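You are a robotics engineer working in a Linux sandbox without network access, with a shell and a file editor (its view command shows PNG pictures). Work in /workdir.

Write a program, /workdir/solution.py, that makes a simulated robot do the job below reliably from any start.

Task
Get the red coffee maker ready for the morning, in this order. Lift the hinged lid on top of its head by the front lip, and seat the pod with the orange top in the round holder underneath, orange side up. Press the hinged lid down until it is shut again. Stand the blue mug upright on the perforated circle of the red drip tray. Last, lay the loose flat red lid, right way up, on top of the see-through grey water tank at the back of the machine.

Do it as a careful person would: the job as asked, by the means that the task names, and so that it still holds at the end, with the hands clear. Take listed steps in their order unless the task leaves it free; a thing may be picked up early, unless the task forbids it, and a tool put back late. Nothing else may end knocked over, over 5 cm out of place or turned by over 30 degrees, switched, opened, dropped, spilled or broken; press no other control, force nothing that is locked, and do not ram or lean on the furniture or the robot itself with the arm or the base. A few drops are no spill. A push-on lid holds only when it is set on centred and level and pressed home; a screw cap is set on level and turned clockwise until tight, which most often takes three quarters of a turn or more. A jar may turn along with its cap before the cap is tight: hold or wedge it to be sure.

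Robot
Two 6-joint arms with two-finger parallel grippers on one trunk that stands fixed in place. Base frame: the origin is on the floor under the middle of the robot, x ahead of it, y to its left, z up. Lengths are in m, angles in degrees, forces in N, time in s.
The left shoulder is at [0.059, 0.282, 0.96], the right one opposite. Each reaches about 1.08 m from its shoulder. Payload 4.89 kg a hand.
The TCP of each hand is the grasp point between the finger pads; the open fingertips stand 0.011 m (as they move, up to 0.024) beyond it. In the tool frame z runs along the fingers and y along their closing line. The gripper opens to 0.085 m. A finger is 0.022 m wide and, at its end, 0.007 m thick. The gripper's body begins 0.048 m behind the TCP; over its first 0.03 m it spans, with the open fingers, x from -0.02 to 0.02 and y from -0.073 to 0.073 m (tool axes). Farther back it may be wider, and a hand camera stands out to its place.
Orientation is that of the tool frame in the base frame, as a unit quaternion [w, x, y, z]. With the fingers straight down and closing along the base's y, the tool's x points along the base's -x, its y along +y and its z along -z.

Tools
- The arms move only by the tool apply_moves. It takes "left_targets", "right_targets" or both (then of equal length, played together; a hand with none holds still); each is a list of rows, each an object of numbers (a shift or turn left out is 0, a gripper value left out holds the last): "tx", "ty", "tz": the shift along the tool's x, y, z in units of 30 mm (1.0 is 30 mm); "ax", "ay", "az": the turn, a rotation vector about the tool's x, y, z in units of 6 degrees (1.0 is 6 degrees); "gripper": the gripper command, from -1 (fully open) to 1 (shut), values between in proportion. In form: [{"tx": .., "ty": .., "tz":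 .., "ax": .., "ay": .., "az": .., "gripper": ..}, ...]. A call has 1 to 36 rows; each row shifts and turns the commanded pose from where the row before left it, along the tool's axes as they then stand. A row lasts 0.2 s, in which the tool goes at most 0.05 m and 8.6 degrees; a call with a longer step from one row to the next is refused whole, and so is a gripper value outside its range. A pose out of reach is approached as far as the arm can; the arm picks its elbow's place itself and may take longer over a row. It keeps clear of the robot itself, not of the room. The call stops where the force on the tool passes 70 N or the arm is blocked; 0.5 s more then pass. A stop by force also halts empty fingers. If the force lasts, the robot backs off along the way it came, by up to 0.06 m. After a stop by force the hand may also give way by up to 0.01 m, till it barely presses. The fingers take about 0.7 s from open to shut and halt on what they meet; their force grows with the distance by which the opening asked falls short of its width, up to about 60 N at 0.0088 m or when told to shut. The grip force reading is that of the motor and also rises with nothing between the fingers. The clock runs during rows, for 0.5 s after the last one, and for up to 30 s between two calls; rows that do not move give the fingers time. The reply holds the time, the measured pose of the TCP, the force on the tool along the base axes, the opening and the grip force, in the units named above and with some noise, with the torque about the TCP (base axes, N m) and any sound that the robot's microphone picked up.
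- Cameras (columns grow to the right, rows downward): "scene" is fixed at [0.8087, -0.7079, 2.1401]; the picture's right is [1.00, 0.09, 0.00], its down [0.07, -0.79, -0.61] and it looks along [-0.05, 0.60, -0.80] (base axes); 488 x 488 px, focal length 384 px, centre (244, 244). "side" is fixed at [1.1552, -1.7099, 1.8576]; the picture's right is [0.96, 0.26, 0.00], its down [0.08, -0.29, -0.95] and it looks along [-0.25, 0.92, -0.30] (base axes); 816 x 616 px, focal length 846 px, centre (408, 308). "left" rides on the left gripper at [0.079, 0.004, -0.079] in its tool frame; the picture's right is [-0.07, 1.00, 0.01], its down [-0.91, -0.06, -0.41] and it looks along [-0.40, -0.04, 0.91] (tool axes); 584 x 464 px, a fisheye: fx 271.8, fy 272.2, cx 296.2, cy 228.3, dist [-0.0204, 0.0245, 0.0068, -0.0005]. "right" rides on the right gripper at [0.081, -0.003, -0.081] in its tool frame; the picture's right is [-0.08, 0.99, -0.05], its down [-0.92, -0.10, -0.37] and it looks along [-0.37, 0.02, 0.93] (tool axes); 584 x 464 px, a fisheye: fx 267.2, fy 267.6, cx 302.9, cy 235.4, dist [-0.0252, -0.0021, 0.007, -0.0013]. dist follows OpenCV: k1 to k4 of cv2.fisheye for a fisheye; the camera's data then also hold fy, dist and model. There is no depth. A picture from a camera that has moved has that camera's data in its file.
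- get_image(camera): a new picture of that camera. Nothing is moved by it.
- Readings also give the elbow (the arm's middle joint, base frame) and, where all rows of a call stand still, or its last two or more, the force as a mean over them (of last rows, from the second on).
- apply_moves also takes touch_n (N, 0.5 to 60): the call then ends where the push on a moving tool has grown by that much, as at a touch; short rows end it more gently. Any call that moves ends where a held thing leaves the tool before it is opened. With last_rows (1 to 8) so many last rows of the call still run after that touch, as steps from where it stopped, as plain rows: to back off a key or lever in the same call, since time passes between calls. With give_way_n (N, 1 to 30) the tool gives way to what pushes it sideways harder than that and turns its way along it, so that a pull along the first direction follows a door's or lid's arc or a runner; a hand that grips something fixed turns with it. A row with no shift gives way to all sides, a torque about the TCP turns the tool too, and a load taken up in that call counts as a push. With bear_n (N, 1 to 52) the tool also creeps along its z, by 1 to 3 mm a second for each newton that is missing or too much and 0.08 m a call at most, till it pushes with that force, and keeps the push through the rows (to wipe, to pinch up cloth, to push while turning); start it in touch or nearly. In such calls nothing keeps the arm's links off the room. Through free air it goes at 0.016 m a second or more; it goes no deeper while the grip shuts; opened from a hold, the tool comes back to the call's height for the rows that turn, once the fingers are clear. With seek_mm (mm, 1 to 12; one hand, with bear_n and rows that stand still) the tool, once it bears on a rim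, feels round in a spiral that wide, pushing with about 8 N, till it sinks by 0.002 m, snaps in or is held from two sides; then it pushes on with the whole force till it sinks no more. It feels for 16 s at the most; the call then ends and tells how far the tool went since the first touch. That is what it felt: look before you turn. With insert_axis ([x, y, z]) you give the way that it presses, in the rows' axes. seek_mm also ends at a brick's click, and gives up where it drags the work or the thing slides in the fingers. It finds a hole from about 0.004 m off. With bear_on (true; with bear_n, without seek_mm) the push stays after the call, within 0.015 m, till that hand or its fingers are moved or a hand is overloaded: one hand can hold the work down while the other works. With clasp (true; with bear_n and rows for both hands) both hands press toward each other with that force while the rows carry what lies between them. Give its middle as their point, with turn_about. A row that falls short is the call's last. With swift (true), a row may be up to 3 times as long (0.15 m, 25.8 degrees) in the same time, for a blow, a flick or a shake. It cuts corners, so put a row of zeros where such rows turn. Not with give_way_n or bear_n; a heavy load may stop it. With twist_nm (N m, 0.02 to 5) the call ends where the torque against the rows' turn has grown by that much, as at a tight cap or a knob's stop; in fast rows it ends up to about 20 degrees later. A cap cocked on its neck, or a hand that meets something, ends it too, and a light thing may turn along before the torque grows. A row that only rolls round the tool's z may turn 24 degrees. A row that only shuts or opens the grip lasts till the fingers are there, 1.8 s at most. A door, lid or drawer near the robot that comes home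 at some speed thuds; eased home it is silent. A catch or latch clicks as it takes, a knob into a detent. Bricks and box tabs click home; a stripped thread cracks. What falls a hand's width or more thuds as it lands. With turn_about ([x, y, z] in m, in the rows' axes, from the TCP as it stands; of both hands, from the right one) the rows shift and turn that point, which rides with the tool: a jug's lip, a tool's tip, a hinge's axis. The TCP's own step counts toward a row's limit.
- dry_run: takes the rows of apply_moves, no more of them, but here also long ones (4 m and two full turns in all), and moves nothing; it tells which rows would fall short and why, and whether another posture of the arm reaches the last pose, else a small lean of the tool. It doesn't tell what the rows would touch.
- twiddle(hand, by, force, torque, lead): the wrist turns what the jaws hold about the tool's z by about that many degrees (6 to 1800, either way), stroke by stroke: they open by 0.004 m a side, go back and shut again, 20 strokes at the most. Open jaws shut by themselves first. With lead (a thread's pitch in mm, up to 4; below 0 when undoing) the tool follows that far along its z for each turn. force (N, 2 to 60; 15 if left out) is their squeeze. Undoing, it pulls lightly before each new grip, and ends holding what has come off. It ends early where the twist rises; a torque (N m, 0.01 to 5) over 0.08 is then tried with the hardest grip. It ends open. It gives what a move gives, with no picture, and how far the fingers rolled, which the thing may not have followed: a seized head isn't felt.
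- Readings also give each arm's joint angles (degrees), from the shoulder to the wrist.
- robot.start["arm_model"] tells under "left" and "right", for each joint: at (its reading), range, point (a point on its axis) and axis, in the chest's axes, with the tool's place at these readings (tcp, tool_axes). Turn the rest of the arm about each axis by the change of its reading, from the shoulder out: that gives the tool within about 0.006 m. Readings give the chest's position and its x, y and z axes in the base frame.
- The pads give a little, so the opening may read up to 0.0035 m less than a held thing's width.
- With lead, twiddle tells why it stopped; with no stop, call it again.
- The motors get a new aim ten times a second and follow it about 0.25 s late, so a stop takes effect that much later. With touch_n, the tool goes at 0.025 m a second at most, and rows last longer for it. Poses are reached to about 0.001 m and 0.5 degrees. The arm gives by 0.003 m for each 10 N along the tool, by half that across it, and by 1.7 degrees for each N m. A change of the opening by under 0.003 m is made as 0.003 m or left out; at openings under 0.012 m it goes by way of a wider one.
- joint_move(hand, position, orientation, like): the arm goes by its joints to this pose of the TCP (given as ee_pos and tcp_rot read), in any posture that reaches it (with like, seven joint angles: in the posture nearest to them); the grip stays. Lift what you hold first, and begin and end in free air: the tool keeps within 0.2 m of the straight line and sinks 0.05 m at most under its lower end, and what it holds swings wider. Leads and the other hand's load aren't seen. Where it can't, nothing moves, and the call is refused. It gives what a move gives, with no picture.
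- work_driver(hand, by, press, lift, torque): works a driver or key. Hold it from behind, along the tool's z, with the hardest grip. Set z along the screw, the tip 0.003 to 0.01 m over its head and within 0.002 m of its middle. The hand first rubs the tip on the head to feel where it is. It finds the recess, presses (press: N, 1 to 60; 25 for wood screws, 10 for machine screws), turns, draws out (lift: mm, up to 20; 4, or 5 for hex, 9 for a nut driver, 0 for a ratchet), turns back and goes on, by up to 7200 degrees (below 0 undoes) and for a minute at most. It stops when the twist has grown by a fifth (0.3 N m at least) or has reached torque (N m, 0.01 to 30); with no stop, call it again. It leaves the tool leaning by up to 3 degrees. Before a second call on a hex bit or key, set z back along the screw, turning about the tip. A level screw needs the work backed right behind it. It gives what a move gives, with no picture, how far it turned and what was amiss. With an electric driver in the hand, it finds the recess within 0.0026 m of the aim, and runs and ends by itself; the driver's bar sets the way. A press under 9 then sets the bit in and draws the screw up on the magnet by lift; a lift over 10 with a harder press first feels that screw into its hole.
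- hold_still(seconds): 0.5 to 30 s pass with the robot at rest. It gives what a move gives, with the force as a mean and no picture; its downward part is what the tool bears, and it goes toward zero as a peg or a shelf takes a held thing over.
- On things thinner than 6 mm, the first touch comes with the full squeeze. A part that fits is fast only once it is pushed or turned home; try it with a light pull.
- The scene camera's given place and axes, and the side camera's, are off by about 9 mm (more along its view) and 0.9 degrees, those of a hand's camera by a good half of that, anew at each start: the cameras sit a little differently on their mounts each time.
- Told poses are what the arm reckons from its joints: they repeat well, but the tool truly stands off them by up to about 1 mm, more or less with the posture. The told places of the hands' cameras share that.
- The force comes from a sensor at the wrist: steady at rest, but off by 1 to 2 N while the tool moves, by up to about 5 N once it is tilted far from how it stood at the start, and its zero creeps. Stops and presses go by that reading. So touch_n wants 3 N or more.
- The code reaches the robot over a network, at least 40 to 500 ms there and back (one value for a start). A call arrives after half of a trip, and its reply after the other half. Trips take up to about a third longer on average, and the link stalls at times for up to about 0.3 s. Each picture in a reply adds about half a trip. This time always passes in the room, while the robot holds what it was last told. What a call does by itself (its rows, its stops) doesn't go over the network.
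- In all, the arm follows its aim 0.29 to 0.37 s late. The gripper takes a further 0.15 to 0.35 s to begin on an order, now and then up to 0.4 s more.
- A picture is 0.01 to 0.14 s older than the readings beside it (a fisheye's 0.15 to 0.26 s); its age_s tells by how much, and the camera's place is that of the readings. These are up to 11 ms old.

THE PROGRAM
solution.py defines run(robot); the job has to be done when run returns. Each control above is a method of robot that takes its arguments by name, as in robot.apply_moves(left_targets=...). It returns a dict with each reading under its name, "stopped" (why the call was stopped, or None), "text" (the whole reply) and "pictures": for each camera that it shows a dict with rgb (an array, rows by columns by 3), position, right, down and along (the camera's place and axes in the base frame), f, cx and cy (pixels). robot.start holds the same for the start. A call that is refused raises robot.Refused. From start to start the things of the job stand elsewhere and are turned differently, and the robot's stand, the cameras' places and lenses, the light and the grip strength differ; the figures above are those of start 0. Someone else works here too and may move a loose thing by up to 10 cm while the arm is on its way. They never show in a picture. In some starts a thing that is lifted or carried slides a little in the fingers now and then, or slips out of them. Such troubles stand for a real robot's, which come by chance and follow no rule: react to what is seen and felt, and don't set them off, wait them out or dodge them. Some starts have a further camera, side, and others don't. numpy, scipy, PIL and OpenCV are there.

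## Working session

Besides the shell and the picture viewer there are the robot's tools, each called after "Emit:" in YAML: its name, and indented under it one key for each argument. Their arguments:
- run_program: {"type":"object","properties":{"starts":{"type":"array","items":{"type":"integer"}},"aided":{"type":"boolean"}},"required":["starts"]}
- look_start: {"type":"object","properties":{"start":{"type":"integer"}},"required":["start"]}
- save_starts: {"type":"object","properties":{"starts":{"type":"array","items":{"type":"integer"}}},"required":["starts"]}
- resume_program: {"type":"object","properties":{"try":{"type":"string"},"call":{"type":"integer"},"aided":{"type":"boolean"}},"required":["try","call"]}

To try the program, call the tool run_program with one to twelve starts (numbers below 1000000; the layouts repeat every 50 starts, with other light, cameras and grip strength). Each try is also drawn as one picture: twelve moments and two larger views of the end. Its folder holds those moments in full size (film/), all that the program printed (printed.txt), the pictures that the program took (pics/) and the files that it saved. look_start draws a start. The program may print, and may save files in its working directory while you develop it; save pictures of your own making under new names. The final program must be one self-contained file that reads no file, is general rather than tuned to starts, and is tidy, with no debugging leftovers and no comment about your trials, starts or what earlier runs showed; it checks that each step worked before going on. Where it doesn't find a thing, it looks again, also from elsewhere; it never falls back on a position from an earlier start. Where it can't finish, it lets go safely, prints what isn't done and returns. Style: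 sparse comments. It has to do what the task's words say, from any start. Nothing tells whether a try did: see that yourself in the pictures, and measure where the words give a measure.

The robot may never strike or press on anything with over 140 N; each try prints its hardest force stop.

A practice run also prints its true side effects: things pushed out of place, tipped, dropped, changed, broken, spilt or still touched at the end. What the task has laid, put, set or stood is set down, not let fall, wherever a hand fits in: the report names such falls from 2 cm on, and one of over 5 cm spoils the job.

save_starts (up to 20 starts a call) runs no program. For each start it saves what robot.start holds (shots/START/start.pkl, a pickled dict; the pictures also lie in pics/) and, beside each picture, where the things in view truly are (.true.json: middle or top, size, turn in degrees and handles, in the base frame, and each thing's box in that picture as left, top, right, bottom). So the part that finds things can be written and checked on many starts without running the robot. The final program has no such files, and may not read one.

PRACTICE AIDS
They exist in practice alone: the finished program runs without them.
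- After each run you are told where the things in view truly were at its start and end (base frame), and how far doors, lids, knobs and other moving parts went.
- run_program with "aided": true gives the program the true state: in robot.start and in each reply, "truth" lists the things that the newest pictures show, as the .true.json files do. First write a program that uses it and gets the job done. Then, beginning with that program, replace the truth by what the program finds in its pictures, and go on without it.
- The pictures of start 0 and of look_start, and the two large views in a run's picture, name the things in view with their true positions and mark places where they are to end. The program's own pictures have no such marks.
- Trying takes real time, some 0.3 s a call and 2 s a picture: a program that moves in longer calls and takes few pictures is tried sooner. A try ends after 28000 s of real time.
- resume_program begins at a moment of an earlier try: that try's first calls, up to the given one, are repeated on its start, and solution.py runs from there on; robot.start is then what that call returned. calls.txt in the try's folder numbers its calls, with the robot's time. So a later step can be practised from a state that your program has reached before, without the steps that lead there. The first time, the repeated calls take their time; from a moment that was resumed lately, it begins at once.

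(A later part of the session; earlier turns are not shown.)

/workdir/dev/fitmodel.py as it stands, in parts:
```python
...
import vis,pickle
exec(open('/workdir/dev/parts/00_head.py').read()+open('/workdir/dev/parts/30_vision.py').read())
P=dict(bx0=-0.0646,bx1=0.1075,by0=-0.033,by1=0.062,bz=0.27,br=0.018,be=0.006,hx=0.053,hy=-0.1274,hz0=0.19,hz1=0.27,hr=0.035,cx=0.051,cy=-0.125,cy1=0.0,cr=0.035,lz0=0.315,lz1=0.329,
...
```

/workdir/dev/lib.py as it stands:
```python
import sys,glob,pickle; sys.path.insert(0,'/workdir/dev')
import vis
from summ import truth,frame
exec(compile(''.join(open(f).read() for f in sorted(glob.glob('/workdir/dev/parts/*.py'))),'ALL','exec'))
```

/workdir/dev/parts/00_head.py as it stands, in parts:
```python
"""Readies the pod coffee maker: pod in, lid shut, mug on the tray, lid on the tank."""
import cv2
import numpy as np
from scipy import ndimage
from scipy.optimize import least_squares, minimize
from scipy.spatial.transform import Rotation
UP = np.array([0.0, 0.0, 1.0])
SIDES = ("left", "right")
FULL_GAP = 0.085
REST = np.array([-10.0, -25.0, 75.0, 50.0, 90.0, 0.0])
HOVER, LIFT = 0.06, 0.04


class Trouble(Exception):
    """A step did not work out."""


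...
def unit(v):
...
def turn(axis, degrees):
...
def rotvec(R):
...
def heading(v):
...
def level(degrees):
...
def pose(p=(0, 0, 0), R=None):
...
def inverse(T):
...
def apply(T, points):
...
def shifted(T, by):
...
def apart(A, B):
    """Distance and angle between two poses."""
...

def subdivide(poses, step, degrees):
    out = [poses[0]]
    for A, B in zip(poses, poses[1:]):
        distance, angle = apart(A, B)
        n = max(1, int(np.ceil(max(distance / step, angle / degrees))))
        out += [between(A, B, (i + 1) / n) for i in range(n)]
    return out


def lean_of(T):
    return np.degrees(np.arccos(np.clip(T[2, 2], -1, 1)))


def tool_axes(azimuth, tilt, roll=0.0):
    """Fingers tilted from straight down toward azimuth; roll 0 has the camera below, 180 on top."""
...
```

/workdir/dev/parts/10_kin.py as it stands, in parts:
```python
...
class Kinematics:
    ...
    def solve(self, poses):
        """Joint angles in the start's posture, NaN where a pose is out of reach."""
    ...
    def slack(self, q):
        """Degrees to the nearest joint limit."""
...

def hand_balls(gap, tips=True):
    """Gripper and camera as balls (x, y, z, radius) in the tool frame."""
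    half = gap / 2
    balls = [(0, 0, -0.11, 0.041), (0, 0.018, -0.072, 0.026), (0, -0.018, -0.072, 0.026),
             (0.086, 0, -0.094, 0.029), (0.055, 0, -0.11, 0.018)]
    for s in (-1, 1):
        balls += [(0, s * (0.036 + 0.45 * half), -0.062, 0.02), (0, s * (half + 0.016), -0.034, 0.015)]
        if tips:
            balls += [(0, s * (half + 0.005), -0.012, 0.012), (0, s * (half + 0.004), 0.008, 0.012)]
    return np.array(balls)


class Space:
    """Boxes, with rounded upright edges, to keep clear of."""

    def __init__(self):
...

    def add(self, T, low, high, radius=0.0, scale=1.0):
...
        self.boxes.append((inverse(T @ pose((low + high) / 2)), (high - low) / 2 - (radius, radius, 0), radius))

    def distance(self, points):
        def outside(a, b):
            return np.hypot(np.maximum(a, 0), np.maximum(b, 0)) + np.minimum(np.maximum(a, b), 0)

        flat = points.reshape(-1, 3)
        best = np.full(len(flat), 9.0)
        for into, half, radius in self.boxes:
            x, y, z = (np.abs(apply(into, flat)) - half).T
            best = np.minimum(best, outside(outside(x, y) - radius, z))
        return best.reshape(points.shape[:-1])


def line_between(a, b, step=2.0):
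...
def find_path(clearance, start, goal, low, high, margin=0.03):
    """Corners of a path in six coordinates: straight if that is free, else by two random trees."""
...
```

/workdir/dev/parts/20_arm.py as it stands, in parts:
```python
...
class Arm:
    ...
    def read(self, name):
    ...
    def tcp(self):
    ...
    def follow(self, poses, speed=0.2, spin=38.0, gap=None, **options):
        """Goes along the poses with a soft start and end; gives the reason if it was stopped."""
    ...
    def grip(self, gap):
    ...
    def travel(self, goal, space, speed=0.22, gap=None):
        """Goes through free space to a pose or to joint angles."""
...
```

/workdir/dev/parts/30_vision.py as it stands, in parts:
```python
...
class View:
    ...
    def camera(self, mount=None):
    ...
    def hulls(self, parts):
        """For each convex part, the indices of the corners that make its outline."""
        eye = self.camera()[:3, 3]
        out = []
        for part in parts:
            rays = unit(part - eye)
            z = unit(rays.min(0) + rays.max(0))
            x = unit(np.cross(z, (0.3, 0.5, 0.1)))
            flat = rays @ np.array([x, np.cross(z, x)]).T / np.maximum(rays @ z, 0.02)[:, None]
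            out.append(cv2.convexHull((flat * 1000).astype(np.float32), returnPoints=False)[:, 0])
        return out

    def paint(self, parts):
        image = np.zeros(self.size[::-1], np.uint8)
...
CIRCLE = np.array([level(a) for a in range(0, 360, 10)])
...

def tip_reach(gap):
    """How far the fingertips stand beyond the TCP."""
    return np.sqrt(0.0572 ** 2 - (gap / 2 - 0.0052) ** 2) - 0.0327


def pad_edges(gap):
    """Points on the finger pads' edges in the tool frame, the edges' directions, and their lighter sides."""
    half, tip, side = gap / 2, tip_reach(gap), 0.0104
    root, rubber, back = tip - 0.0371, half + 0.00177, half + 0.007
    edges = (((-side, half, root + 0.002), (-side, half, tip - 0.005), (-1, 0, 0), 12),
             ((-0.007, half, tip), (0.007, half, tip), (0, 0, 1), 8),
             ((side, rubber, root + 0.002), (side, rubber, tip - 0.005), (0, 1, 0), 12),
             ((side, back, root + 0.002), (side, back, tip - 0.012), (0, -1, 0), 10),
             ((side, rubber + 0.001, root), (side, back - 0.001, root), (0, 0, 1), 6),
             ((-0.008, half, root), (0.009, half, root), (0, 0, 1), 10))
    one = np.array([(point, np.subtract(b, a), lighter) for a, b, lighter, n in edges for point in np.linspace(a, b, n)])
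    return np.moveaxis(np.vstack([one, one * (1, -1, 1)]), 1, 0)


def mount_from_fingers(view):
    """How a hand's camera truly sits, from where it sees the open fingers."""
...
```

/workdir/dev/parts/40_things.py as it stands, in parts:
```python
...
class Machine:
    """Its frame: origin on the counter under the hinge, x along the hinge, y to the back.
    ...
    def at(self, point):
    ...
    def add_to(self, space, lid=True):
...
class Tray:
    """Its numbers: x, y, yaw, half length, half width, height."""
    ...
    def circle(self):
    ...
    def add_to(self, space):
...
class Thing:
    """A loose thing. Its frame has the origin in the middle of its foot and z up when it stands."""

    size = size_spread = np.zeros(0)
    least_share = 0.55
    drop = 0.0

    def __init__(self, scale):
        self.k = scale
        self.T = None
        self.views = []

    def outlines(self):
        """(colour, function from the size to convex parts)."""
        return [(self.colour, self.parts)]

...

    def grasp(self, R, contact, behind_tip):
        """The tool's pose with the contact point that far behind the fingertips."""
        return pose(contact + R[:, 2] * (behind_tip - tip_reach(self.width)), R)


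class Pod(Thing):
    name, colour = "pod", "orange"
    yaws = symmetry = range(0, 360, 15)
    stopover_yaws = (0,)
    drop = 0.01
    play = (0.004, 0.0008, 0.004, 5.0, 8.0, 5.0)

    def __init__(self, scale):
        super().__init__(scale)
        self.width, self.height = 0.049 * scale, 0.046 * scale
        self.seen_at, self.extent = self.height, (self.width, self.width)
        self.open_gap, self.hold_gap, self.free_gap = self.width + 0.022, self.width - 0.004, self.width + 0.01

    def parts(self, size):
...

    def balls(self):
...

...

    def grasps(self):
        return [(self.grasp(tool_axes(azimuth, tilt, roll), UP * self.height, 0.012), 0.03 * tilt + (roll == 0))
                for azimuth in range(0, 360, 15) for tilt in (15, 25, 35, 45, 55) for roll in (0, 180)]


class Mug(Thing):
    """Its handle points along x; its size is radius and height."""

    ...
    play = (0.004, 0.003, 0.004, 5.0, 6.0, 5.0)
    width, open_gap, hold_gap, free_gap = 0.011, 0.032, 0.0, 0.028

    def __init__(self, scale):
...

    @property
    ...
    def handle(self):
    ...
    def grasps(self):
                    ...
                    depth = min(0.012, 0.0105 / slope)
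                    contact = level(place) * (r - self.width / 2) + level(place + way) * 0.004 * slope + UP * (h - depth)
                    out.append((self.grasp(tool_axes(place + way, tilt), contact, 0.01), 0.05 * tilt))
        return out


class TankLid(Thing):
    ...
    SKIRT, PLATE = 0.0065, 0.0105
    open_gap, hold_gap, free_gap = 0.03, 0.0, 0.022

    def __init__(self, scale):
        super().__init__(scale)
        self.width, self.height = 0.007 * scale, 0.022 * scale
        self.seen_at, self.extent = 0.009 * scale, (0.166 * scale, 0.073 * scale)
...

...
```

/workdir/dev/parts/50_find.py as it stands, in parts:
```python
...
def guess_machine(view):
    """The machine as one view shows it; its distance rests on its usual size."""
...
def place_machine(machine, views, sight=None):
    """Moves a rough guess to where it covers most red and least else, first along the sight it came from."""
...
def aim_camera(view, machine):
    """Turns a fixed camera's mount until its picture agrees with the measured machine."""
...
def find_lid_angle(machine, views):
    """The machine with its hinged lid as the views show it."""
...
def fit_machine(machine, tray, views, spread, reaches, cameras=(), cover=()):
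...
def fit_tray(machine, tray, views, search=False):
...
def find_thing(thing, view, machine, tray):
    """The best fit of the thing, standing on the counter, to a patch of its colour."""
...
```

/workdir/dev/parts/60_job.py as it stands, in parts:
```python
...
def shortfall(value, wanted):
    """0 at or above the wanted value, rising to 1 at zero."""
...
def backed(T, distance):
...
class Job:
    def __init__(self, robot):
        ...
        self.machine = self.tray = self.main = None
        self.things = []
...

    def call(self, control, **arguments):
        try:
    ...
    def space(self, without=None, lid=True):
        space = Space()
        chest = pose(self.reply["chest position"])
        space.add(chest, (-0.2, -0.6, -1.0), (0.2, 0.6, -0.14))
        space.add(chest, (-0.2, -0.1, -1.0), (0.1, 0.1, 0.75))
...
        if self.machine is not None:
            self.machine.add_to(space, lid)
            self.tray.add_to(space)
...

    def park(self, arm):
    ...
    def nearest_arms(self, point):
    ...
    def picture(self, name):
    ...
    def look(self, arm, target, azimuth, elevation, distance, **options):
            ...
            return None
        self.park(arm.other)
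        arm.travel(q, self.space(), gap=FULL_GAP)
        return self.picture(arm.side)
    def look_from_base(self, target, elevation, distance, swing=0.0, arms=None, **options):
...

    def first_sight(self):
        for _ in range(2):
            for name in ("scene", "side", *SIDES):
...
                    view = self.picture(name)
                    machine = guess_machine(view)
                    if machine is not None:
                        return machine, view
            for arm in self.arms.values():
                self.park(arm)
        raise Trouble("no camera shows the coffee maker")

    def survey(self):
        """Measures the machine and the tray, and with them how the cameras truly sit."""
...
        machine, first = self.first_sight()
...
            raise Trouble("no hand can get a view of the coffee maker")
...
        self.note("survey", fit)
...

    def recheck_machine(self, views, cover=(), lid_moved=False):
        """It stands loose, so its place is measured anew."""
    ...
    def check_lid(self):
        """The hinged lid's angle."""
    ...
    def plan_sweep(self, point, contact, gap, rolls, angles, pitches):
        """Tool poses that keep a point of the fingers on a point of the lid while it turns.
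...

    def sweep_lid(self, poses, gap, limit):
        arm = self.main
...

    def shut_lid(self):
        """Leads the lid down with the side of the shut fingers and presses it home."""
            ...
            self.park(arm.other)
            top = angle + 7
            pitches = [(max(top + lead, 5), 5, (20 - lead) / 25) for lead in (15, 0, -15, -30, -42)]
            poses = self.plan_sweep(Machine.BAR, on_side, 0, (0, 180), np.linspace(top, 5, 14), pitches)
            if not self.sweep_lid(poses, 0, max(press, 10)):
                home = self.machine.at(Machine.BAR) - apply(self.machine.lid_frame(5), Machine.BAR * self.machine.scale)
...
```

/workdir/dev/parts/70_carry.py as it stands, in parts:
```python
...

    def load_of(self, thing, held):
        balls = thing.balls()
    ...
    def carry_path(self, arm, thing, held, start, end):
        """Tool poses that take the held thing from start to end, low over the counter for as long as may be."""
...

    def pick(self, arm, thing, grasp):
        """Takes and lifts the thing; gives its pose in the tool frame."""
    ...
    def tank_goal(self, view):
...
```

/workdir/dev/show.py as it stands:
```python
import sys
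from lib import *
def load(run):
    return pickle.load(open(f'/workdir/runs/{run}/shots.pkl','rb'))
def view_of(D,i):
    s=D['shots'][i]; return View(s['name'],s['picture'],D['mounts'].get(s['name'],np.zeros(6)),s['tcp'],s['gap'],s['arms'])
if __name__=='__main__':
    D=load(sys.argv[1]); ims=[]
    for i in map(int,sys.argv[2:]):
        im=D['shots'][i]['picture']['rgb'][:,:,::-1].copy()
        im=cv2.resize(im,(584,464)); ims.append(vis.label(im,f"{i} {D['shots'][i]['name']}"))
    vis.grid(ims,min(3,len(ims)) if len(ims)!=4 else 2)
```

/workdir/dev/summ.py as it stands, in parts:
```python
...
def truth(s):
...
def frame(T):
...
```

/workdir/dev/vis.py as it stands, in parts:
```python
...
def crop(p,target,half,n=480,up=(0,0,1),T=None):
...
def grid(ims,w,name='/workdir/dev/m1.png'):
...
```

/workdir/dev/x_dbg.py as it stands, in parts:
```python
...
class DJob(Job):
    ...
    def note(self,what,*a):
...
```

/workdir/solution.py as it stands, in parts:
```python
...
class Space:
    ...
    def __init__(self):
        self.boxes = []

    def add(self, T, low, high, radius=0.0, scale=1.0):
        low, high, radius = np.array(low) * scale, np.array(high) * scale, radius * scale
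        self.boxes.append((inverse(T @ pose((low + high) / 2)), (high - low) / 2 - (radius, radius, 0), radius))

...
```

```bash
cd /workdir/dev; python3 - <<'E'
p='parts/60_job.py'; s=open(p).read()
old=s[s.index('    def first_sight'):s.index('    def recheck_machine')]
new='''    def first_sight(self):
        for attempt in range(2):
            for name in ("scene", "side", *SIDES):
                if name in self.mounts:
                    view = self.picture(name)
                    machine = guess_machine(view)
                    if machine is not None:
                        return machine, view
            for arm in self.arms.values():
                self.park(arm)
        raise Trouble("no camera shows the coffee maker")

    def survey(self):
        """Measures the machine and the tray, and with them how the cameras truly sit."""
        rough = [self.picture(side) for side in SIDES]
        for view in rough:
            view.mount[:] = mount_from_fingers(view)
        expected = {name: mount.copy() for name, mount in self.mounts.items()}
        machine, first = self.first_sight()
        machine, views, middle = place_machine(machine, rough + [first], first), [], (0.02, -0.02, 0.17)
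        self.main = arm = self.nearest_arms(machine.at(middle))[0]
        for swing, elevation in ((-10, 30), (45, 35), (-20, 10), (5, 58), (55, 15)):
            self.machine, self.tray = machine, Tray(machine)
            self.caution = (0.06, 0.035, 0.02)[min(len(views), 2)]
            view = self.look_from_base(machine.at(middle), elevation, 0.32 + 3 * self.caution, swing, [arm], unlike=views[-2:])
            views += [view] if view else []
            if len(views) <= 2:
                machine = place_machine(machine, views + rough + [first] * (len(views) < 2))
            if len(views) == 2:
                machine = find_lid_angle(machine, views)
        if len(views) < 2:
            raise Trouble("no hand can get a view of the coffee maker")
        machine = find_lid_angle(place_machine(machine, views), views)
        aim_camera(first, machine)
        views, tray = views + rough + [first], Tray(machine)
        for reaches in ((16, 12, 9, 7, 5), (8, 5, 4, 3, 2.5, 2.5)):
            machine, fit = fit_machine(machine, tray, views, [0.03, 0.03, 0.03, 8.0, 0.04, 5.0], reaches, expected)
            tray, _ = fit_tray(machine, Tray(machine), views, search=True)
        self.machine, self.tray = machine, tray
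        self.note("survey", fit)
        if fit.share < 0.35:
            raise Trouble("the pictures don't fit the coffee maker's shape")
        self.caution = 0.0
        self.things = self.pod, self.mug, self.tank_lid = [kind(machine.scale) for kind in (Pod, Mug, TankLid)]
        for thing in self.things:
            fits = [fit for view in views if (fit := find_thing(thing, view, machine, tray))]
            if fits:
                thing.T = max(fits, key=lambda fit: fit.count).T

'''
s=s.replace(old,new)
s=s.replace('''        self.things = []

''','''        self.things = []
        self.caution = 0.0

''',1)
s=s.replace('''        space = Space()
        chest =''','''        space = Space()
        chest =''')
s=s.replace('''        if self.machine is not None:
            self.machine.add_to(space, lid)''','''        space.extra = self.caution
        if self.machine is not None:
            self.machine.add_to(space, lid)''')
s=s.replace("for attempt in range(2):\n            for name","for _ in range(2):\n            for name")
open(p,'w').write(s)
p='parts/10_kin.py'; s=open(p).read()
s=s.replace('''        self.boxes = []

    def add(self, T, low, high, radius=0.0, scale=1.0):
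        low, high, radius = np.array(low) * scale, np.array(high) * scale, radius * scale
''','''        self.boxes, self.extra = [], 0.0

    def add(self, T, low, high, radius=0.0, scale=1.0):
        low, high, radius = np.array(low) * scale - self.extra, np.array(high) * scale + self.extra, radius * scale
''')
open(p,'w').write(s)
E
cat > t8.py <<'E'
from show import *
ims=[]
for run in ('008_start4','008_start12'):
    D=load(run); s=D['shots'][27]; m=Machine(s['machine'])
    T=inverse(m.T)@s['tcp']; print(run,m.scale,T[:3,3]/m.scale,heading(T[:,2]),s['things'][1][1],apply(inverse(m.T),Tray(m,s['tray']).circle())/m.scale)
    sp=Space(); m.add_to(sp); hb=hand_balls(0.011); print(np.round((sp.distance(apply(s['tcp'],hb[:,:3]))-hb[:,3])*1000))
    for i in (2,4):
        v=view_of(D,i); im,to=vis.crop(D['shots'][i]['picture'],m.at((0,-0.08,0.15)),0.12,400,T=v.camera())
        for z in np.arange(0.14,0.19,0.01): cv2.circle(im,tuple(to(m.at((0,-0.076,z))).astype(int)),1,(0,255,0),-1)
        ims.append(im)
    ims.append(cv2.resize(s['picture']['rgb'][:,60:524,::-1],(400,400)))
vis.grid(ims,3)
E
python3 t8.py
```

```text
008_start4 1.016494295070447 [ 0.0354 -0.1177  0.1602] 77.42095085085408 [0.0405 0.1073] [ 0.0016 -0.1069  0.0386]
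[42. 21. 30. 95. 94. 40. 16.  9. 17. 14.  2.  7. 17.]
008_start12 0.9855379969479713 [ 0.0211 -0.1178  0.1635] 77.50587828136037 [0.0392 0.1066] [-0.0093 -0.1082  0.0372]
[44. 23. 30. 94. 94. 35. 11.  4. 13. 16.  1.  4. 13.]
```

View /workdir/dev/m1.png

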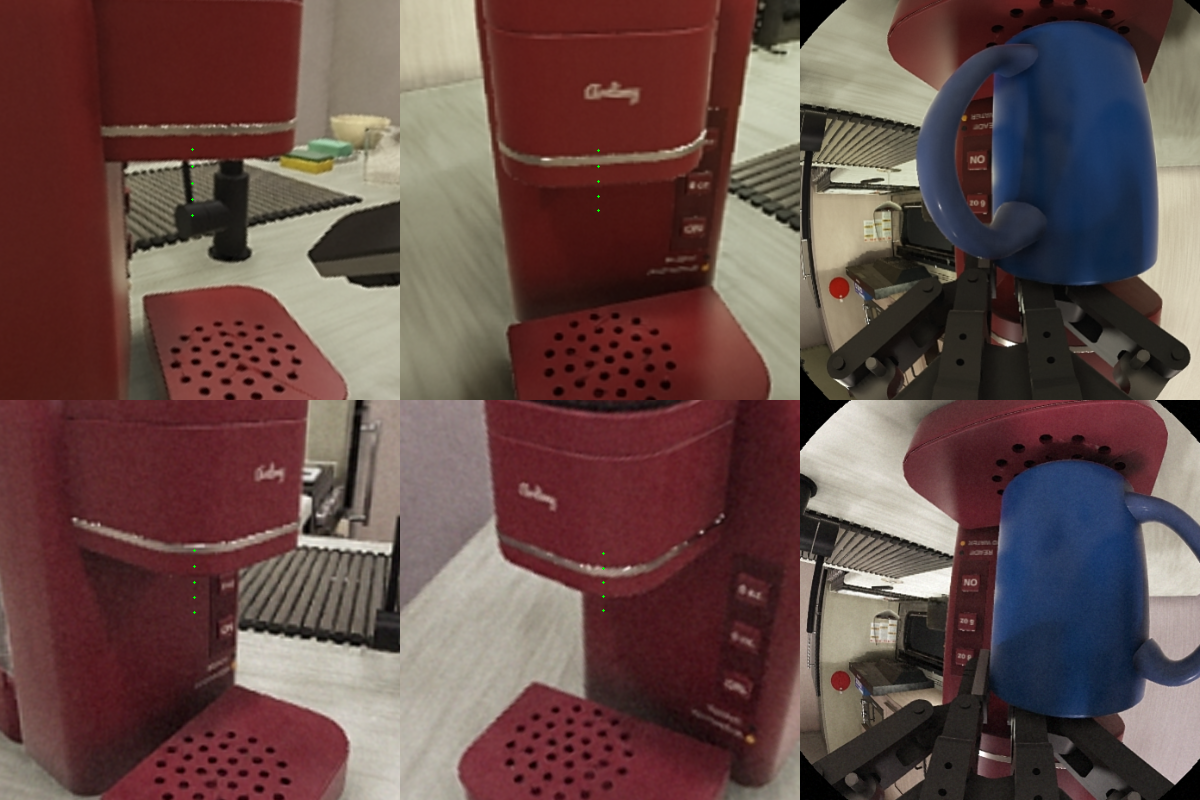

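```bash
cd /workdir/dev; python3 - <<'E'
p='parts/10_kin.py'; s=open(p).read()
old=s[s.index('def hand_balls'):s.index('class Space')]
new='''def tip_reach(gap):
    """How far the fingertips stand beyond the TCP."""
    return np.sqrt(0.0572 ** 2 - (gap / 2 - 0.0052) ** 2) - 0.0327


def hand_balls(gap, tips=True):
    """Gripper and camera as balls (x, y, z, radius) in the tool frame."""
    half, tip = gap / 2, tip_reach(gap)
    balls = [(0, 0, -0.11, 0.041), (0, 0.018, -0.08, 0.03), (0, -0.018, -0.08, 0.03),
             (0.086, 0, -0.094, 0.029), (0.055, 0, -0.11, 0.018)]
    for s in (-1, 1):
        balls += [(0, s * (0.039 + 0.4 * half), -0.06, 0.02), (0, s * (half + 0.021), tip - 0.053, 0.014)]
        balls += [(x, s * (half + 0.0077), tip - 0.047, 0.01) for x in (-0.012, 0.012)]
        if tips:
            balls += [(0, s * (half + 0.004), tip - behind, 0.012) for behind in (0.01, 0.027)]
    return np.array(balls)


'''
open(p,'w').write(s.replace(old,new))
p='parts/30_vision.py'; s=open(p).read()
old=s[s.index('def tip_reach'):s.index('def pad_edges')]
open(p,'w').write(s.replace(old,''))

p='parts/00_head.py'; s=open(p).read()
s=s.replace(s[s.index('def subdivide'):s.index('def lean_of')],'').replace('import least_squares, minimize','import minimize')
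s=s.replace('import cv2\n','from collections import namedtuple\n\nimport cv2\n')
s=s.replace('''

class Trouble''','''Grasp = namedtuple("Grasp", "T width cost")
Plan = namedtuple("Plan", "cost arm grasp goal")


class Trouble''')
open(p,'w').write(s)

p='parts/40_things.py'; s=open(p).read()
s=s.replace('''    def grasp(self, R, contact, behind_tip):
        """The tool's pose with the contact point that far behind the fingertips."""
        return pose(contact + R[:, 2] * (behind_tip - tip_reach(self.width)), R)
''','''
def grasp_at(R, contact, behind_tip, width, cost):
    """A grasp that has the contact point that far behind the fingertips."""
    return Grasp(pose(contact + R[:, 2] * (behind_tip - tip_reach(width)), R), width, cost)
''')
s=s.replace('''    drop = 0.0

''','''    drop, squeeze = 0.0, FULL_GAP

''',1)
s=s.replace("    drop = 0.01\n","    drop, squeeze = 0.01, 0.004\n")
s=s.replace('''        self.open_gap, self.hold_gap, self.free_gap = self.width + 0.022, self.width - 0.004, self.width + 0.01
''','')
s=s.replace('''[(self.grasp(tool_axes(azimuth, tilt, roll), UP * self.height, 0.012), 0.03 * tilt + (roll == 0))''','''[grasp_at(tool_axes(azimuth, tilt, roll), UP * self.height, 0.012, self.width, 0.03 * tilt + (roll == 0))''')
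s=s.replace("    width, open_gap, hold_gap, free_gap = 0.011, 0.032, 0.0, 0.028\n","    WALL = 0.011\n")
s=s.replace("(r - self.width / 2) + level(place + way)","(r - self.WALL / 2) + level(place + way)")
s=s.replace("out.append((self.grasp(tool_axes(place + way, tilt), contact, 0.01), 0.05 * tilt))","out.append(grasp_at(tool_axes(place + way, tilt), contact, 0.01, self.WALL, 0.05 * tilt))")
s=s.replace("    open_gap, hold_gap, free_gap = 0.03, 0.0, 0.022\n","")
s=s.replace("self.width, self.height = 0.007 * scale, 0.022 * scale","self.height = 0.022 * scale")
old=s[s.index('''        out = []
        for azimuth in (0, 180):'''):]
new='''        out = []
        for azimuth, width, cost in ((0, 0.008, 0), (180, 0.008, 0), (90, 0.04, 1.5), (270, 0.04, 1.5)):
            for tilt in (0, 12, 24, 34, 42, 50, 57, 64):
                s, c = np.sin(np.radians(tilt)), np.cos(np.radians(tilt))
                tip = UP * (self.PLATE * self.k + 0.0015 + 0.011 * s) + level(azimuth) * 0.011 * c * min(1.0, tilt / 40)
                out += [grasp_at(tool_axes(azimuth, tilt, roll), tip, 0.0, width * self.k, cost + tilt * (0.03 if roll else 0.1))
                        for roll in (0, 180) if roll or tilt < 30]
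        return out

'''
s=s.replace(old,new); open(p,'w').write(s)

p='parts/70_carry.py'; s=open(p).read()
old=s[s.index('    def load_of'):s.index('    def pick(')]
new='''    def carry_path(self, plan, thing, held, start, end):
        """Tool poses that take the held thing from start to end, low over the counter for as long as may be."""
        arm, space, balls = plan.arm, self.space(without=thing), thing.balls()
        hand = np.vstack([hand_balls(plan.grasp.width), np.column_stack([apply(held, balls[:, :3]), balls[:, 3]])])

        def coordinates(T):
            return np.concatenate([T[:3, 3] * 100, np.degrees(rotvec(T[:3, :3] @ end[:3, :3].T))])

        def tool_poses(line):
            T = np.tile(np.eye(4), (len(line), 1, 1))
            T[:, :3, 3] = line[:, :3] / 100
            T[:, :3, :3] = Rotation.from_rotvec(line[:, 3:], degrees=True).as_matrix() @ end[:3, :3]
            return T @ inverse(held)

        def clearance(line):
            return arm.rate(tool_poses(line), space, hand)[0]

        first, last = coordinates(start), coordinates(end)
        if clearance(np.array([first, last])).min() < -0.004:
            return None
        stops = [first, last]
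        if end[2, 3] - start[2, 3] > 0.1:
            outward = unit((arm.kin.base - end[:3, 3]) * (1, 1, 0))
            for distance in (11, 16, 22):
                high = last + np.concatenate([outward * distance, np.zeros(3)])
                low = np.concatenate([high[:2], first[2:3], high[3:]])
                if clearance(line_between(low, high)).min() > 0.028:
                    stops = [first, low, high, last]
                    break
        lower = np.min(stops, 0) - (15, 15, 0, 0, 0, 25)
        upper = np.max(stops, 0) + (15, 15, 18, 0, 0, 25)
        corners = [first]
        for a, b in zip(stops, stops[1:]):
            path = find_path(clearance, a, b, lower, upper, 0.025)
            if path is None:
                return None
            corners += path[1:]
        return list(tool_poses(np.vstack([line_between(a, b)[1:] for a, b in zip(corners, corners[1:])])))

    def plans(self, thing, source, goals, rise):
        """The ways to take the thing and set it down at one of the goals, best first."""
        space, grasps, goals, plans = self.space(without=thing), thing.grasps(), np.array(goals), []

        def rate(arm, poses, width, height):
            stages = np.stack([poses, poses @ pose((0, 0, -HOVER)), pose(UP * height) @ poses], 1)
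            usable = np.flatnonzero((arm.kin.slack(arm.kin.solve(stages)) > 4).reshape(-1, 3).all(1))
            hand = np.vstack([hand_balls(width, tips=False), hand_balls(width + WIDER, tips=False)[5:]])
            clear, q = arm.rate(stages[usable], space, hand)
            clear, q = clear.reshape(-1, 3).min(1), q.reshape(-1, 3, 6)
            cost = 5 * shortfall(clear, 0.02) + 5 * shortfall(arm.kin.slack(q).min(1), 18)
            good = (clear > 0.002) & (np.ptp(q, axis=1).max(1) < 50)
            return usable[good], cost[good], q[good, 0]

        for arm in self.arms.values():
            for width in sorted({grasp.width for grasp in grasps}):
                alike = [grasp for grasp in grasps if grasp.width == width]
                tools = np.array([grasp.T for grasp in alike])
                picks, pick_cost, pick_q = rate(arm, source @ tools, width, LIFT)
                for end, cost, q in zip(*rate(arm, (goals[None] @ tools[picks, None]).reshape(-1, 4, 4), width, rise)):
                    i, goal = divmod(end, len(goals))
                    grasp, swing = alike[picks[i]], np.abs(q - pick_q[i]).max()
                    if swing < 170:
                        plans.append(Plan(grasp.cost + pick_cost[i] + cost + swing / 90, arm, grasp, goals[goal]))
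        return sorted(plans, key=lambda plan: plan.cost)

    def plan_transfer(self, thing, source, goals, rise):
        plans = self.plans(thing, source, goals, rise)
        for plan in plans[:3] + plans[3::max(len(plans) // 12, 1)][:6]:
            if self.carry_path(plan, thing, inverse(plan.grasp.T), shifted(source, UP * LIFT), shifted(plan.goal, UP * rise)):
                return plan
        return None

    def plan_stopover(self, thing, goals, rise, limit):
        """The way to a free spot on the counter from which the thing gets to its goal at under that cost."""
        m, space, spots = self.machine, self.space(without=thing), []
        for u in (-0.2, -0.12, -0.04):
            for v in (-0.3, -0.4, -0.5):
                place = apply(m.along_counter, np.array([u, v, 0]) * m.scale)
                around = place + np.vstack([CIRCLE * r * (thing.extent[0] / 2 + 0.01) for r in (0.3, 0.65, 1.0)])
                if space.distance(around + UP * 0.025).min() > 0.024:
                    spots += [pose(place, turn(UP, yaw)) for yaw in thing.stopover_yaws]
        ranked = []
        for spot in spots:
            onward = [plan for plan in self.plans(thing, spot, goals, rise)[:1] if plan.cost < limit]
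            alike = [spot @ pose(R=turn(UP, yaw)) for yaw in thing.symmetry]
            there = onward and self.plans(thing, thing.T, alike, LIFT)[:1]
            if there:
                ranked.append((2 * onward[0].cost + there[0].cost, alike))
        for _, alike in sorted(ranked, key=lambda entry: entry[0])[:8]:
            plan = self.plan_transfer(thing, thing.T, alike, LIFT)
            if plan and self.plan_transfer(thing, plan.goal, goals, rise):
                return plan
        return None

'''
s=s.replace(old,new); open(p,'w').write(s)
p='parts/00_head.py'; s=open(p).read()
s=s.replace("HOVER, LIFT = 0.06, 0.04\n","HOVER, LIFT, WIDER = 0.06, 0.04, 0.022\n"); open(p,'w').write(s)

p='parts/60_job.py'; s=open(p).read()
old=s[s.index('    def sweep_lid'):s.index('    def shut_lid')]
new='''    def reach_in(self, target, gap):
        """Brings the fingers to the lid; tells whether they got there."""
        arm = self.main
        self.park(arm.other)
        arm.travel(backed(target, 0.05), self.space(), gap=gap)
        arm.follow([target], 0.025, touch_n=4)
        self.note("in", arm.force, apart(arm.tcp, target))
        return apart(arm.tcp, target)[0] < 0.004

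    def lift_lip(self):
        """Pinches the lip and pulls it straight up out of its catch, so as not to tip the machine, then leads it on loosely."""
        def round_bar(R):
            return np.array([0, 0, tip_reach(fork) - (0.0115 - 0.011 * abs(R[1, 0])) / R[1, 2]])

        arm, angle, fork = self.main, self.machine.angle * (self.machine.angle > 3), 0.02
        pitches = [(angle + first, last, (80 - last) / 25 + abs(first - 36) / 10) for first in (36, 43) for last in (80, 70, 62)]
        poses = self.plan_sweep(Machine.BAR, round_bar, fork, (-90, 90), np.linspace(angle, 43, 9), pitches)
        if self.reach_in(poses[0], fork):
            if not angle:
                arm.grip(0)
                self.note("pinched", arm.gap, arm.force)
                arm.follow([shifted(arm.tcp, UP * 0.011)], 0.008, give_way_n=6)
                self.note("pulled", arm.gap, arm.force, self.machine.T[:3, :3].T @ (arm.tcp[:3, 3] - poses[0][:3, 3]))
                arm.grip(fork)
            self.note("swept", arm.follow(poses[1:], 0.025, touch_n=9), arm.force)

    def raise_lid(self):
        """Pushes the half open lid on from below its lip."""
        def on_tips(R):
            return np.array([0.009 * R[1, 0] / max(abs(R[1, 0]), 0.2), -0.002 * np.sign(R[2, 1]), tip_reach(0)])

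        pitches = [(pitch, pitch, abs(pitch - 10) / 20) for pitch in (10, 0, -10)]
        poses = self.plan_sweep(Machine.OVERHANG, on_tips, 0, (-90, 90), np.linspace(self.machine.angle - 4, 76, 9), pitches)
        if self.reach_in(poses[0], 0):
            self.main.follow(poses[1:], 0.025, touch_n=8)

    def open_lid(self):
        for _ in range(5):
            if self.machine.angle < 25:
                self.lift_lip()
            else:
                self.raise_lid()
            self.main.follow([backed(self.main.tcp, 0.05)], 0.06)
            if self.check_lid() > 69:
                return
        raise Trouble("the hinged lid does not open")

'''
s=s.replace(old,new)
s=s.replace('''            self.park(arm.other)
            top = angle + 7''','''            top = angle + 7''')
s=s.replace("if not self.sweep_lid(poses, 0, max(press, 10)):","if self.reach_in(poses[0], 0) and not arm.follow(poses[1:], 0.025, touch_n=max(press, 10)):")
open(p,'w').write(s)
E
cat > t_plan.py <<'E'
from lib import *
import time,sys
from multiprocessing import Pool
cv2.setNumThreads(1)
class R_: pass
class Done(Exception): pass
def make(s):
    r=R_(); r.start=pickle.load(open(f'/workdir/shots/{s}/start.pkl','rb')); t=truth(s); R,o,k=frame(t)
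    import json
    t['mug']=[x for f in sorted(glob.glob(f'/workdir/shots/{s}/pics/*scene.true.json')) for x in json.load(open(f))['things'] if x['name']=='mug'][0]
    job=Job(r); job.notes=[]; job.note=lambda *a: job.notes.append(a)
    m=job.machine=Machine([*o,heading(R[:,0]),k,0]); job.main=job.nearest_arms(m.at((0.02,-0.02,0.17)))[0]
    tr=Tray(m); tr=Tray(m,[*tr.values[:2],t['drip tray']['yaw'],*tr.size]); v=tr.values.copy(); v[:2]+=(t['drip tray']['top']-tr.circle())[:2]; job.tray=Tray(m,v)
    job.things=job.pod,job.mug,job.tank_lid=[kind(k) for kind in (Pod,Mug,TankLid)]
    for th,n in zip(job.things,('mild coffee pod','mug','water tank lid')):
        x=t[n]; th.T=pose((*x['centre'][:2],o[2]),turn(UP,x['yaw']))
        if n=='mug': th.size=np.array([x['size'][1]/2,x['size'][2]]); th.T=th.T@pose((-(x['size'][0]-x['size'][1])/2,0,0))
    for side in SIDES: job.reply[side+'_joint angles']=np.insert(REST,2,0)
    return job
def one(s):
    job=make(s); out=[f'{s}:']; m=job.machine
    def stop(*a): raise Done
    job.reach_in=stop
    for a,f in ((0,job.lift_lip),(41,job.raise_lid),(75.5,job.shut_lid)):
        if 'l' not in what: break
        job.machine=Machine([*m.values[:5],a])
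        try: f()
        except Done: n=job.notes[-1][1]; out.append(f'{n[0]}/{n[2]:.0f}')
        except Trouble: out.append('NONE')
    for c,th,a,goal,rise in (('p',job.pod,75.5,job.pod_goal,0.055),('m',job.mug,0,job.mug_goal,0.008),('t',job.tank_lid,0,job.tank_goal,0.02)):
        if c in what:
            job.machine=Machine([*m.values[:5],a]); t0=time.time()
            goals=[goal(None)@pose(R=turn(UP,y)) for y in th.yaws]
            p=job.plan_transfer(th,th.T,goals,rise); via=''
            if p is None or p.cost>LIM[c]:
                so=job.plan_stopover(th,goals,rise,p.cost-1 if p else 99); via=f'({p.cost:.1f})' if p else ''
                if so: p=job.plan_transfer(th,so.goal,goals,rise); via+='via '
            if p:
                T=shifted(p.goal,UP*rise)@p.grasp.T; cl,q=p.arm.rate([T],job.space(without=th),hand_balls(p.grasp.width,False))
                out.append(f"| {via}{p.arm.side[0]} {p.cost:.1f} t{180-lean_of(p.grasp.T):.0f}{'E' if c=='t' and p.grasp.width>0.02 else ''} c{cl[0]*1000:.0f}"+(f" {time.time()-t0:.0f}s" if time.time()-t0>4 else ''))
            else: out.append('| NONE')
        th.T=None
    return ' '.join(out)
LIM=dict(p=9,m=99,t=9)
if __name__=='__main__':
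    what=sys.argv[1]
    with Pool(2) as p: print('\n'.join(p.map(one,list(map(int,sys.argv[2:])) or range(50))))
E
time OMP_NUM_THREADS=1 python3 t_plan.py lpmt
```

```text
0: 30/36 60/10 20/98 | l 4.8 t55 c30 | NONE | via l 2.5 t57 c36
1: 70/36 70/10 50/98 | l 2.1 t25 c33 | l 4.4 t56 c11 | via l 1.1 t24 c45
2: 70/36 70/10 60/98 | l 1.7 t15 c30 | l 4.5 t63 c11 | l 1.8 t12 c43
3: 50/36 70/10 40/98 | l 2.4 t45 c33 | NONE | via l 1.6 t42 c37
4: 60/36 70/10 40/98 | l 2.0 t15 c30 | l 6.9 t63 c4 | l 5.8 t24E c46
5: 50/36 60/10 40/98 | l 3.6 t45 c20 | NONE | via l 1.8 t42 c36
6: 50/36 60/10 40/98 | l 2.4 t35 c33 | l 3.6 t49 c15 | via l 1.4 t34 c46
7: 70/36 60/10 60/98 | l 1.7 t15 c22 | r 4.1 t42 c9 | l 6.5 t24 c41
8: 60/36 60/10 50/98 | l 2.4 t25 c22 | r 7.0 t63 c6 | via l 1.4 t34 c39
9: 40/36 70/10 30/98 | l 2.4 t45 c37 | r 5.1 t63 c14 | l 5.4 t57 c36
10: 50/36 60/10 40/98 | l 2.4 t45 c26 | r 4.8 t42 c8 | via l 1.6 t34 c46
11: 70/36 70/10 60/98 | l 2.0 t25 c29 | l 7.2 t63 c3 | l 3.0 t24 c42
12: 70/36 70/10 70/40 | r 2.4 t25 c33 | NONE | NONE
13: 60/36 60/10 50/98 | l 2.4 t35 c31 | r 4.0 t42 c10 | via l 1.4 t34 c43
14: 50/36 70/10 40/98 | l 2.5 t45 c36 | r 5.8 t63 c11 | via l 1.6 t42 c42
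15: 70/36 70/10 70/40 | r 2.4 t25 c36 | r 7.4 t63 c3 | NONE
16: 70/36 60/10 60/98 | l 1.7 t15 c22 | r 3.4 t42 c16 | via l 0.7 t12 c43
17: 60/36 70/10 50/98 | l 2.1 t25 c29 | l 4.1 t56 c18 | l 3.0 t24 c42
18: 50/36 60/10 40/98 | l 2.6 t35 c21 | r 3.3 t49 c15 | via l 1.6 t42 c45
19: 50/36 70/10 40/98 | l 2.4 t45 c38 | r 4.5 t49 c11 | via l 1.7 t42 c44 5s
20: 40/36 60/10 30/98 | l 2.4 t45 c27 | r 5.8 t63 c8 | l 6.6 t57 c36
21: 40/36 60/10 40/98 | l 2.4 t45 c26 | r 5.5 t63 c13 | via l 1.7 t42 c45
22: 40/36 60/10 30/98 | l 2.9 t45 c26 | r 4.0 t56 c18 | via l 1.9 t50 c40
23: 50/36 60/10 40/98 | l 2.4 t35 c16 | r 4.2 t56 c15 | via l 1.6 t42 c37
24: 50/36 70/10 40/98 | l 2.6 t35 c31 | r 4.0 t42 c11 | via l 1.6 t42 c43
25: 50/36 60/10 50/98 | l 2.4 t45 c39 | r 4.0 t42 c12 | l 5.1 t24 c48
26: 40/36 60/10 30/98 | l 2.4 t45 c25 | r 6.3 t63 c9 | via l 1.6 t42 c43
27: 70/36 60/10 60/98 | l 2.1 t25 c28 | r 4.9 t63 c13 | via l 1.0 t24 c41
28: 50/36 60/10 40/98 | l 2.7 t35 c21 | r 4.5 t56 c11 | via l 1.6 t42 c45
29: 40/36 60/10 30/98 | l 2.5 t45 c26 | r 5.9 t63 c10 | via l 1.9 t50 c40
30: 50/36 60/10 40/98 | l 2.8 t35 c21 | r 2.9 t42 c19 | via l 1.4 t34 c46
31: 40/36 60/10 40/98 | l 3.3 t45 c26 | r 3.3 t42 c15 | via l 1.6 t42 c44
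32: 50/36 60/10 50/98 | l 2.4 t35 c15 | r 5.9 t63 c10 | via l 1.4 t34 c39
33: 50/36 60/10 40/98 | l 6.1 t35 c21 | l 3.8 t42 c9 | via l 1.7 t42 c45
34: 30/36 50/10 20/98 | l 7.8 t55 c16 | r 6.5 t63 c10 | via l 2.7 t57 c36
35: 60/36 70/10 50/98 | l 2.5 t45 c33 | r 4.1 t42 c11 | via l 1.6 t42 c38
36: 70/36 70/10 60/98 | l 2.2 t25 c20 | r 4.4 t63 c17 | via l 1.1 t24 c41
37: 40/36 60/10 40/98 | l 2.8 t45 c26 | r 4.6 t63 c12 | via l 1.6 t42 c44
38: 70/36 60/10 60/98 | l 2.1 t25 c29 | r 3.9 t42 c12 | via l 1.0 t24 c41
39: 50/36 60/10 40/98 | l 2.3 t45 c39 | r 3.1 t42 c17 | via l 1.6 t42 c45
40: 70/36 60/10 60/98 | l 1.8 t15 c28 | r 4.5 t63 c15 | via l 1.1 t24 c46
41: 50/36 60/10 40/98 | l 2.4 t45 c25 | r 5.3 t63 c12 | l 5.6 t57 c36
42: 40/36 60/10 30/98 | l 2.4 t45 c27 | r 6.7 t63 c5 | via l 1.7 t42 c45
43: 40/36 60/10 30/98 | l 5.4 t55 c31 | r 6.0 t63 c11 | via l 2.0 t50 c40
44: 40/36 70/10 30/98 | l 2.8 t45 c26 | l 6.2 t63 c6 | via l 1.9 t50 c40
45: 60/36 60/10 50/98 | l 2.4 t45 c24 | r 3.0 t42 c18 | via l 1.1 t24 c45
46: 70/36 60/10 60/98 | l 2.2 t25 c21 | r 4.7 t49 c10 | via l 1.0 t24 c41
47: 40/36 60/10 30/98 | l 3.6 t45 c25 | r 6.4 t63 c6 | via l 2.0 t42 c43
48: 70/36 60/10 60/98 | l 2.0 t25 c29 | r 5.4 t63 c9 | via l 1.1 t24 c41
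49: 60/36 60/10 50/98 | l 2.1 t25 c26 | r 3.6 t49 c14 | via l 1.1 t24 c46
real	1m20.846s
user	2m32.289s
sys	0m2.179s
```

```bash
cd /workdir/dev; cat > t9.py <<'E'
from t_plan import *
for s in (12,15,4):
    job=make(s); th=job.tank_lid; job.pod.T=job.mug.T=None; arm=job.main; sp=job.space(without=th); G=job.tank_goal(None); out=[]
    for g in th.grasps():
        T=G@g.T; cl,q=arm.rate([T,backed(T,HOVER),shifted(T,UP*0.02)],sp,hand_balls(g.width+WIDER,False))
        if not np.isnan(q[0,0]):
            c,r=arm.kin.balls(q[0],hand_balls(g.width+WIDER,False)); d=sp.distance(c)[0]-r
            out.append(f"az{heading(g.T[:,2]):.0f} t{180-lean_of(g.T):.0f} {'top' if g.T[2,0]>0 else 'low'} cl{np.round(cl*1000)} ball{d.argmin()} sl{np.round(arm.kin.slack(q))} q{np.round(q[0])}")
    print(s,*out,sep='\n  ')
E
python3 t9.py; cat > t10.py <<'E'
from show import *
ims=[]
for run,idx in (('008_start4',(22,23,25,26)),('008_start12',(22,23,25,26))):
    D=load(run); t=D['shots'][22]['truth']['mug']; m=Machine(D['shots'][22]['machine']); mug=Mug(m.scale); mug.size=np.array([t['size'][1]/2,t['size'][2]])
    T=pose((*t['centre'][:2],t['foot_top_z'][0]),turn(UP,t['yaw']))@pose((-(t['size'][0]-t['size'][1])/2,0,0)); print(t,apply(inverse(T),t['handles'][0]))
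    for i in idx[:3]:
        v=view_of(D,i); im,to=vis.crop(D['shots'][i]['picture'],apply(T,(0.03,0,0.05)),0.075,330,T=v.camera())
        for p in apply(T,mug.handle()): cv2.circle(im,tuple(to(p).astype(int)),2,(0,255,0),-1)
        ims.append(im)
vis.grid(ims,3)
E
python3 t10.py
```

```text
12
  az90 t34 top cl[   11.    29. -1000.] ball19 sl[10.  2. nan] q[-10.  40.  24.  93.  73. 152.]
  az90 t42 top cl[-6. 16. 12.] ball19 sl[17. 19. 17.] q[-12.  32.  42. 110.  68. 154.]
  az90 t50 top cl[-23.   3.  -4.] ball19 sl[15. 17. 15.] q[-13.  28.  54. 126.  64. 156.]
  az90 t57 top cl[-37. -10. -17.] ball19 sl[12. 15. 12.] q[-14.  25.  62. 138.  61. 159.]
  az90 t64 top cl[-50. -26. -30.] ball19 sl[ 9. 11.  9.] q[-15.  25.  68. 151.  57. 162.]
15
  az90 t34 top cl[   12. -1000. -1000.] ball19 sl[ 4. nan nan] q[ -6.  45.  18.  94.  75. 157.]
  az90 t42 top cl[-6. 17. 11.] ball19 sl[13. 14. 13.] q[ -7.  36.  38. 113.  71. 158.]
  az90 t50 top cl[-24.  -0.  -8.] ball19 sl[11. 13. 11.] q[ -9.  32.  51. 129.  68. 160.]
  az90 t57 top cl[-40. -14. -20.] ball19 sl[ 9. 10.  9.] q[ -9.  30.  59. 142.  65. 162.]
  az90 t64 top cl[-50. -29. -33.] ball19 sl[6. 8. 6.] q[-10.  29.  65. 155.  62. 165.]
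4
  az0 t12 low cl[   28. -1000.    19.] ball0 sl[14. nan  2.] q[-71.  23.  28.  58.  80. -54.]
  az0 t12 top cl[   28. -1000.    19.] ball0 sl[14. nan  2.] q[-71.  23.  28.  58.  80. 126.]
  az0 t24 low cl[34. 28. 35.] ball27 sl[32. 16. 26.] q[-76.  14.  46.  73.  70. -57.]
  az0 t24 top cl[34. 28. 35.] ball26 sl[32. 16. 26.] q[-76.  14.  46.  73.  70. 123.]
  az0 t34 top cl[30. 37. 42.] ball26 sl[44. 34. 39.] q[-79.   7.  58.  83.  60. 122.]
  az0 t42 top cl[26. 40. 41.] ball26 sl[38. 37. 38.] q[-82.   3.  67.  90.  52. 121.]
  az0 t50 top cl[21. 41. 41.] ball26 sl[30. 28. 30.] q[-85.   0.  75.  98.  44. 121.]
  az0 t57 top cl[16. 40. 36.] ball26 sl[23. 21. 23.] q[-88.  -2.  82. 106.  37. 122.]
  az0 t64 top cl[11. 38. 31.] ball26 sl[17. 14. 17.] q[-90.  -4.  88. 115.  31. 124.]
  az90 t12 low cl[  -12. -1000.     8.] ball22 sl[13. nan  1.] q[-64.  25.  27.  60.  98.  42.]
  az90 t12 top cl[   38. -1000.    28.] ball0 sl[13. nan  1.] q[ -64.   25.   27.   60.   98. -138.]
  az90 t24 low cl[-34.  21. -14.] ball22 sl[30. 13. 24.] q[-60.  16.  44.  78. 107.  43.]
  az90 t24 top cl[32. 49. 46.] ball19 sl[30. 13. 24.] q[ -60.   16.   44.   78.  107. -137.]
  az90 t34 top cl[12. 33. 27.] ball19 sl[34. 31. 34.] q[ -57.   11.   56.   91.  115. -137.]
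  az90 t42 top cl[-5. 17. 11.] ball19 sl[34. 37. 34.] q[ -55.    8.   64.  102.  121. -137.]
  az90 t50 top cl[-24.  -1.  -6.] ball19 sl[32. 36. 32.] q[ -53.    6.   71.  113.  128. -139.]
  az90 t57 top cl[-40. -14. -21.] ball19 sl[29. 29. 29.] q[ -51.    5.   77.  124.  134. -142.]
  az90 t64 top cl[-49. -30. -34.] ball19 sl[25. 23. 25.] q[ -49.    5.   83.  136.  139. -146.]
{'name': 'mug', 'centre': [0.632, 0.336, 1.114], 'size': [0.125, 0.084, 0.11], 'yaw': -100.0, 'tilt': 0, 'foot_top_z': [1.059, 1.169], 'handles': [[0.622, 0.279, 1.124]]} [0.0784 0.     0.065 ]
{'name': 'mug', 'centre': [0.272, -0.825, 1.068], 'size': [0.119, 0.08, 0.106], 'yaw': 33.0, 'tilt': 0, 'foot_top_z': [1.015, 1.12], 'handles': [[0.319, -0.795, 1.076]]} [ 0.0753 -0.0004  0.061 ]
```

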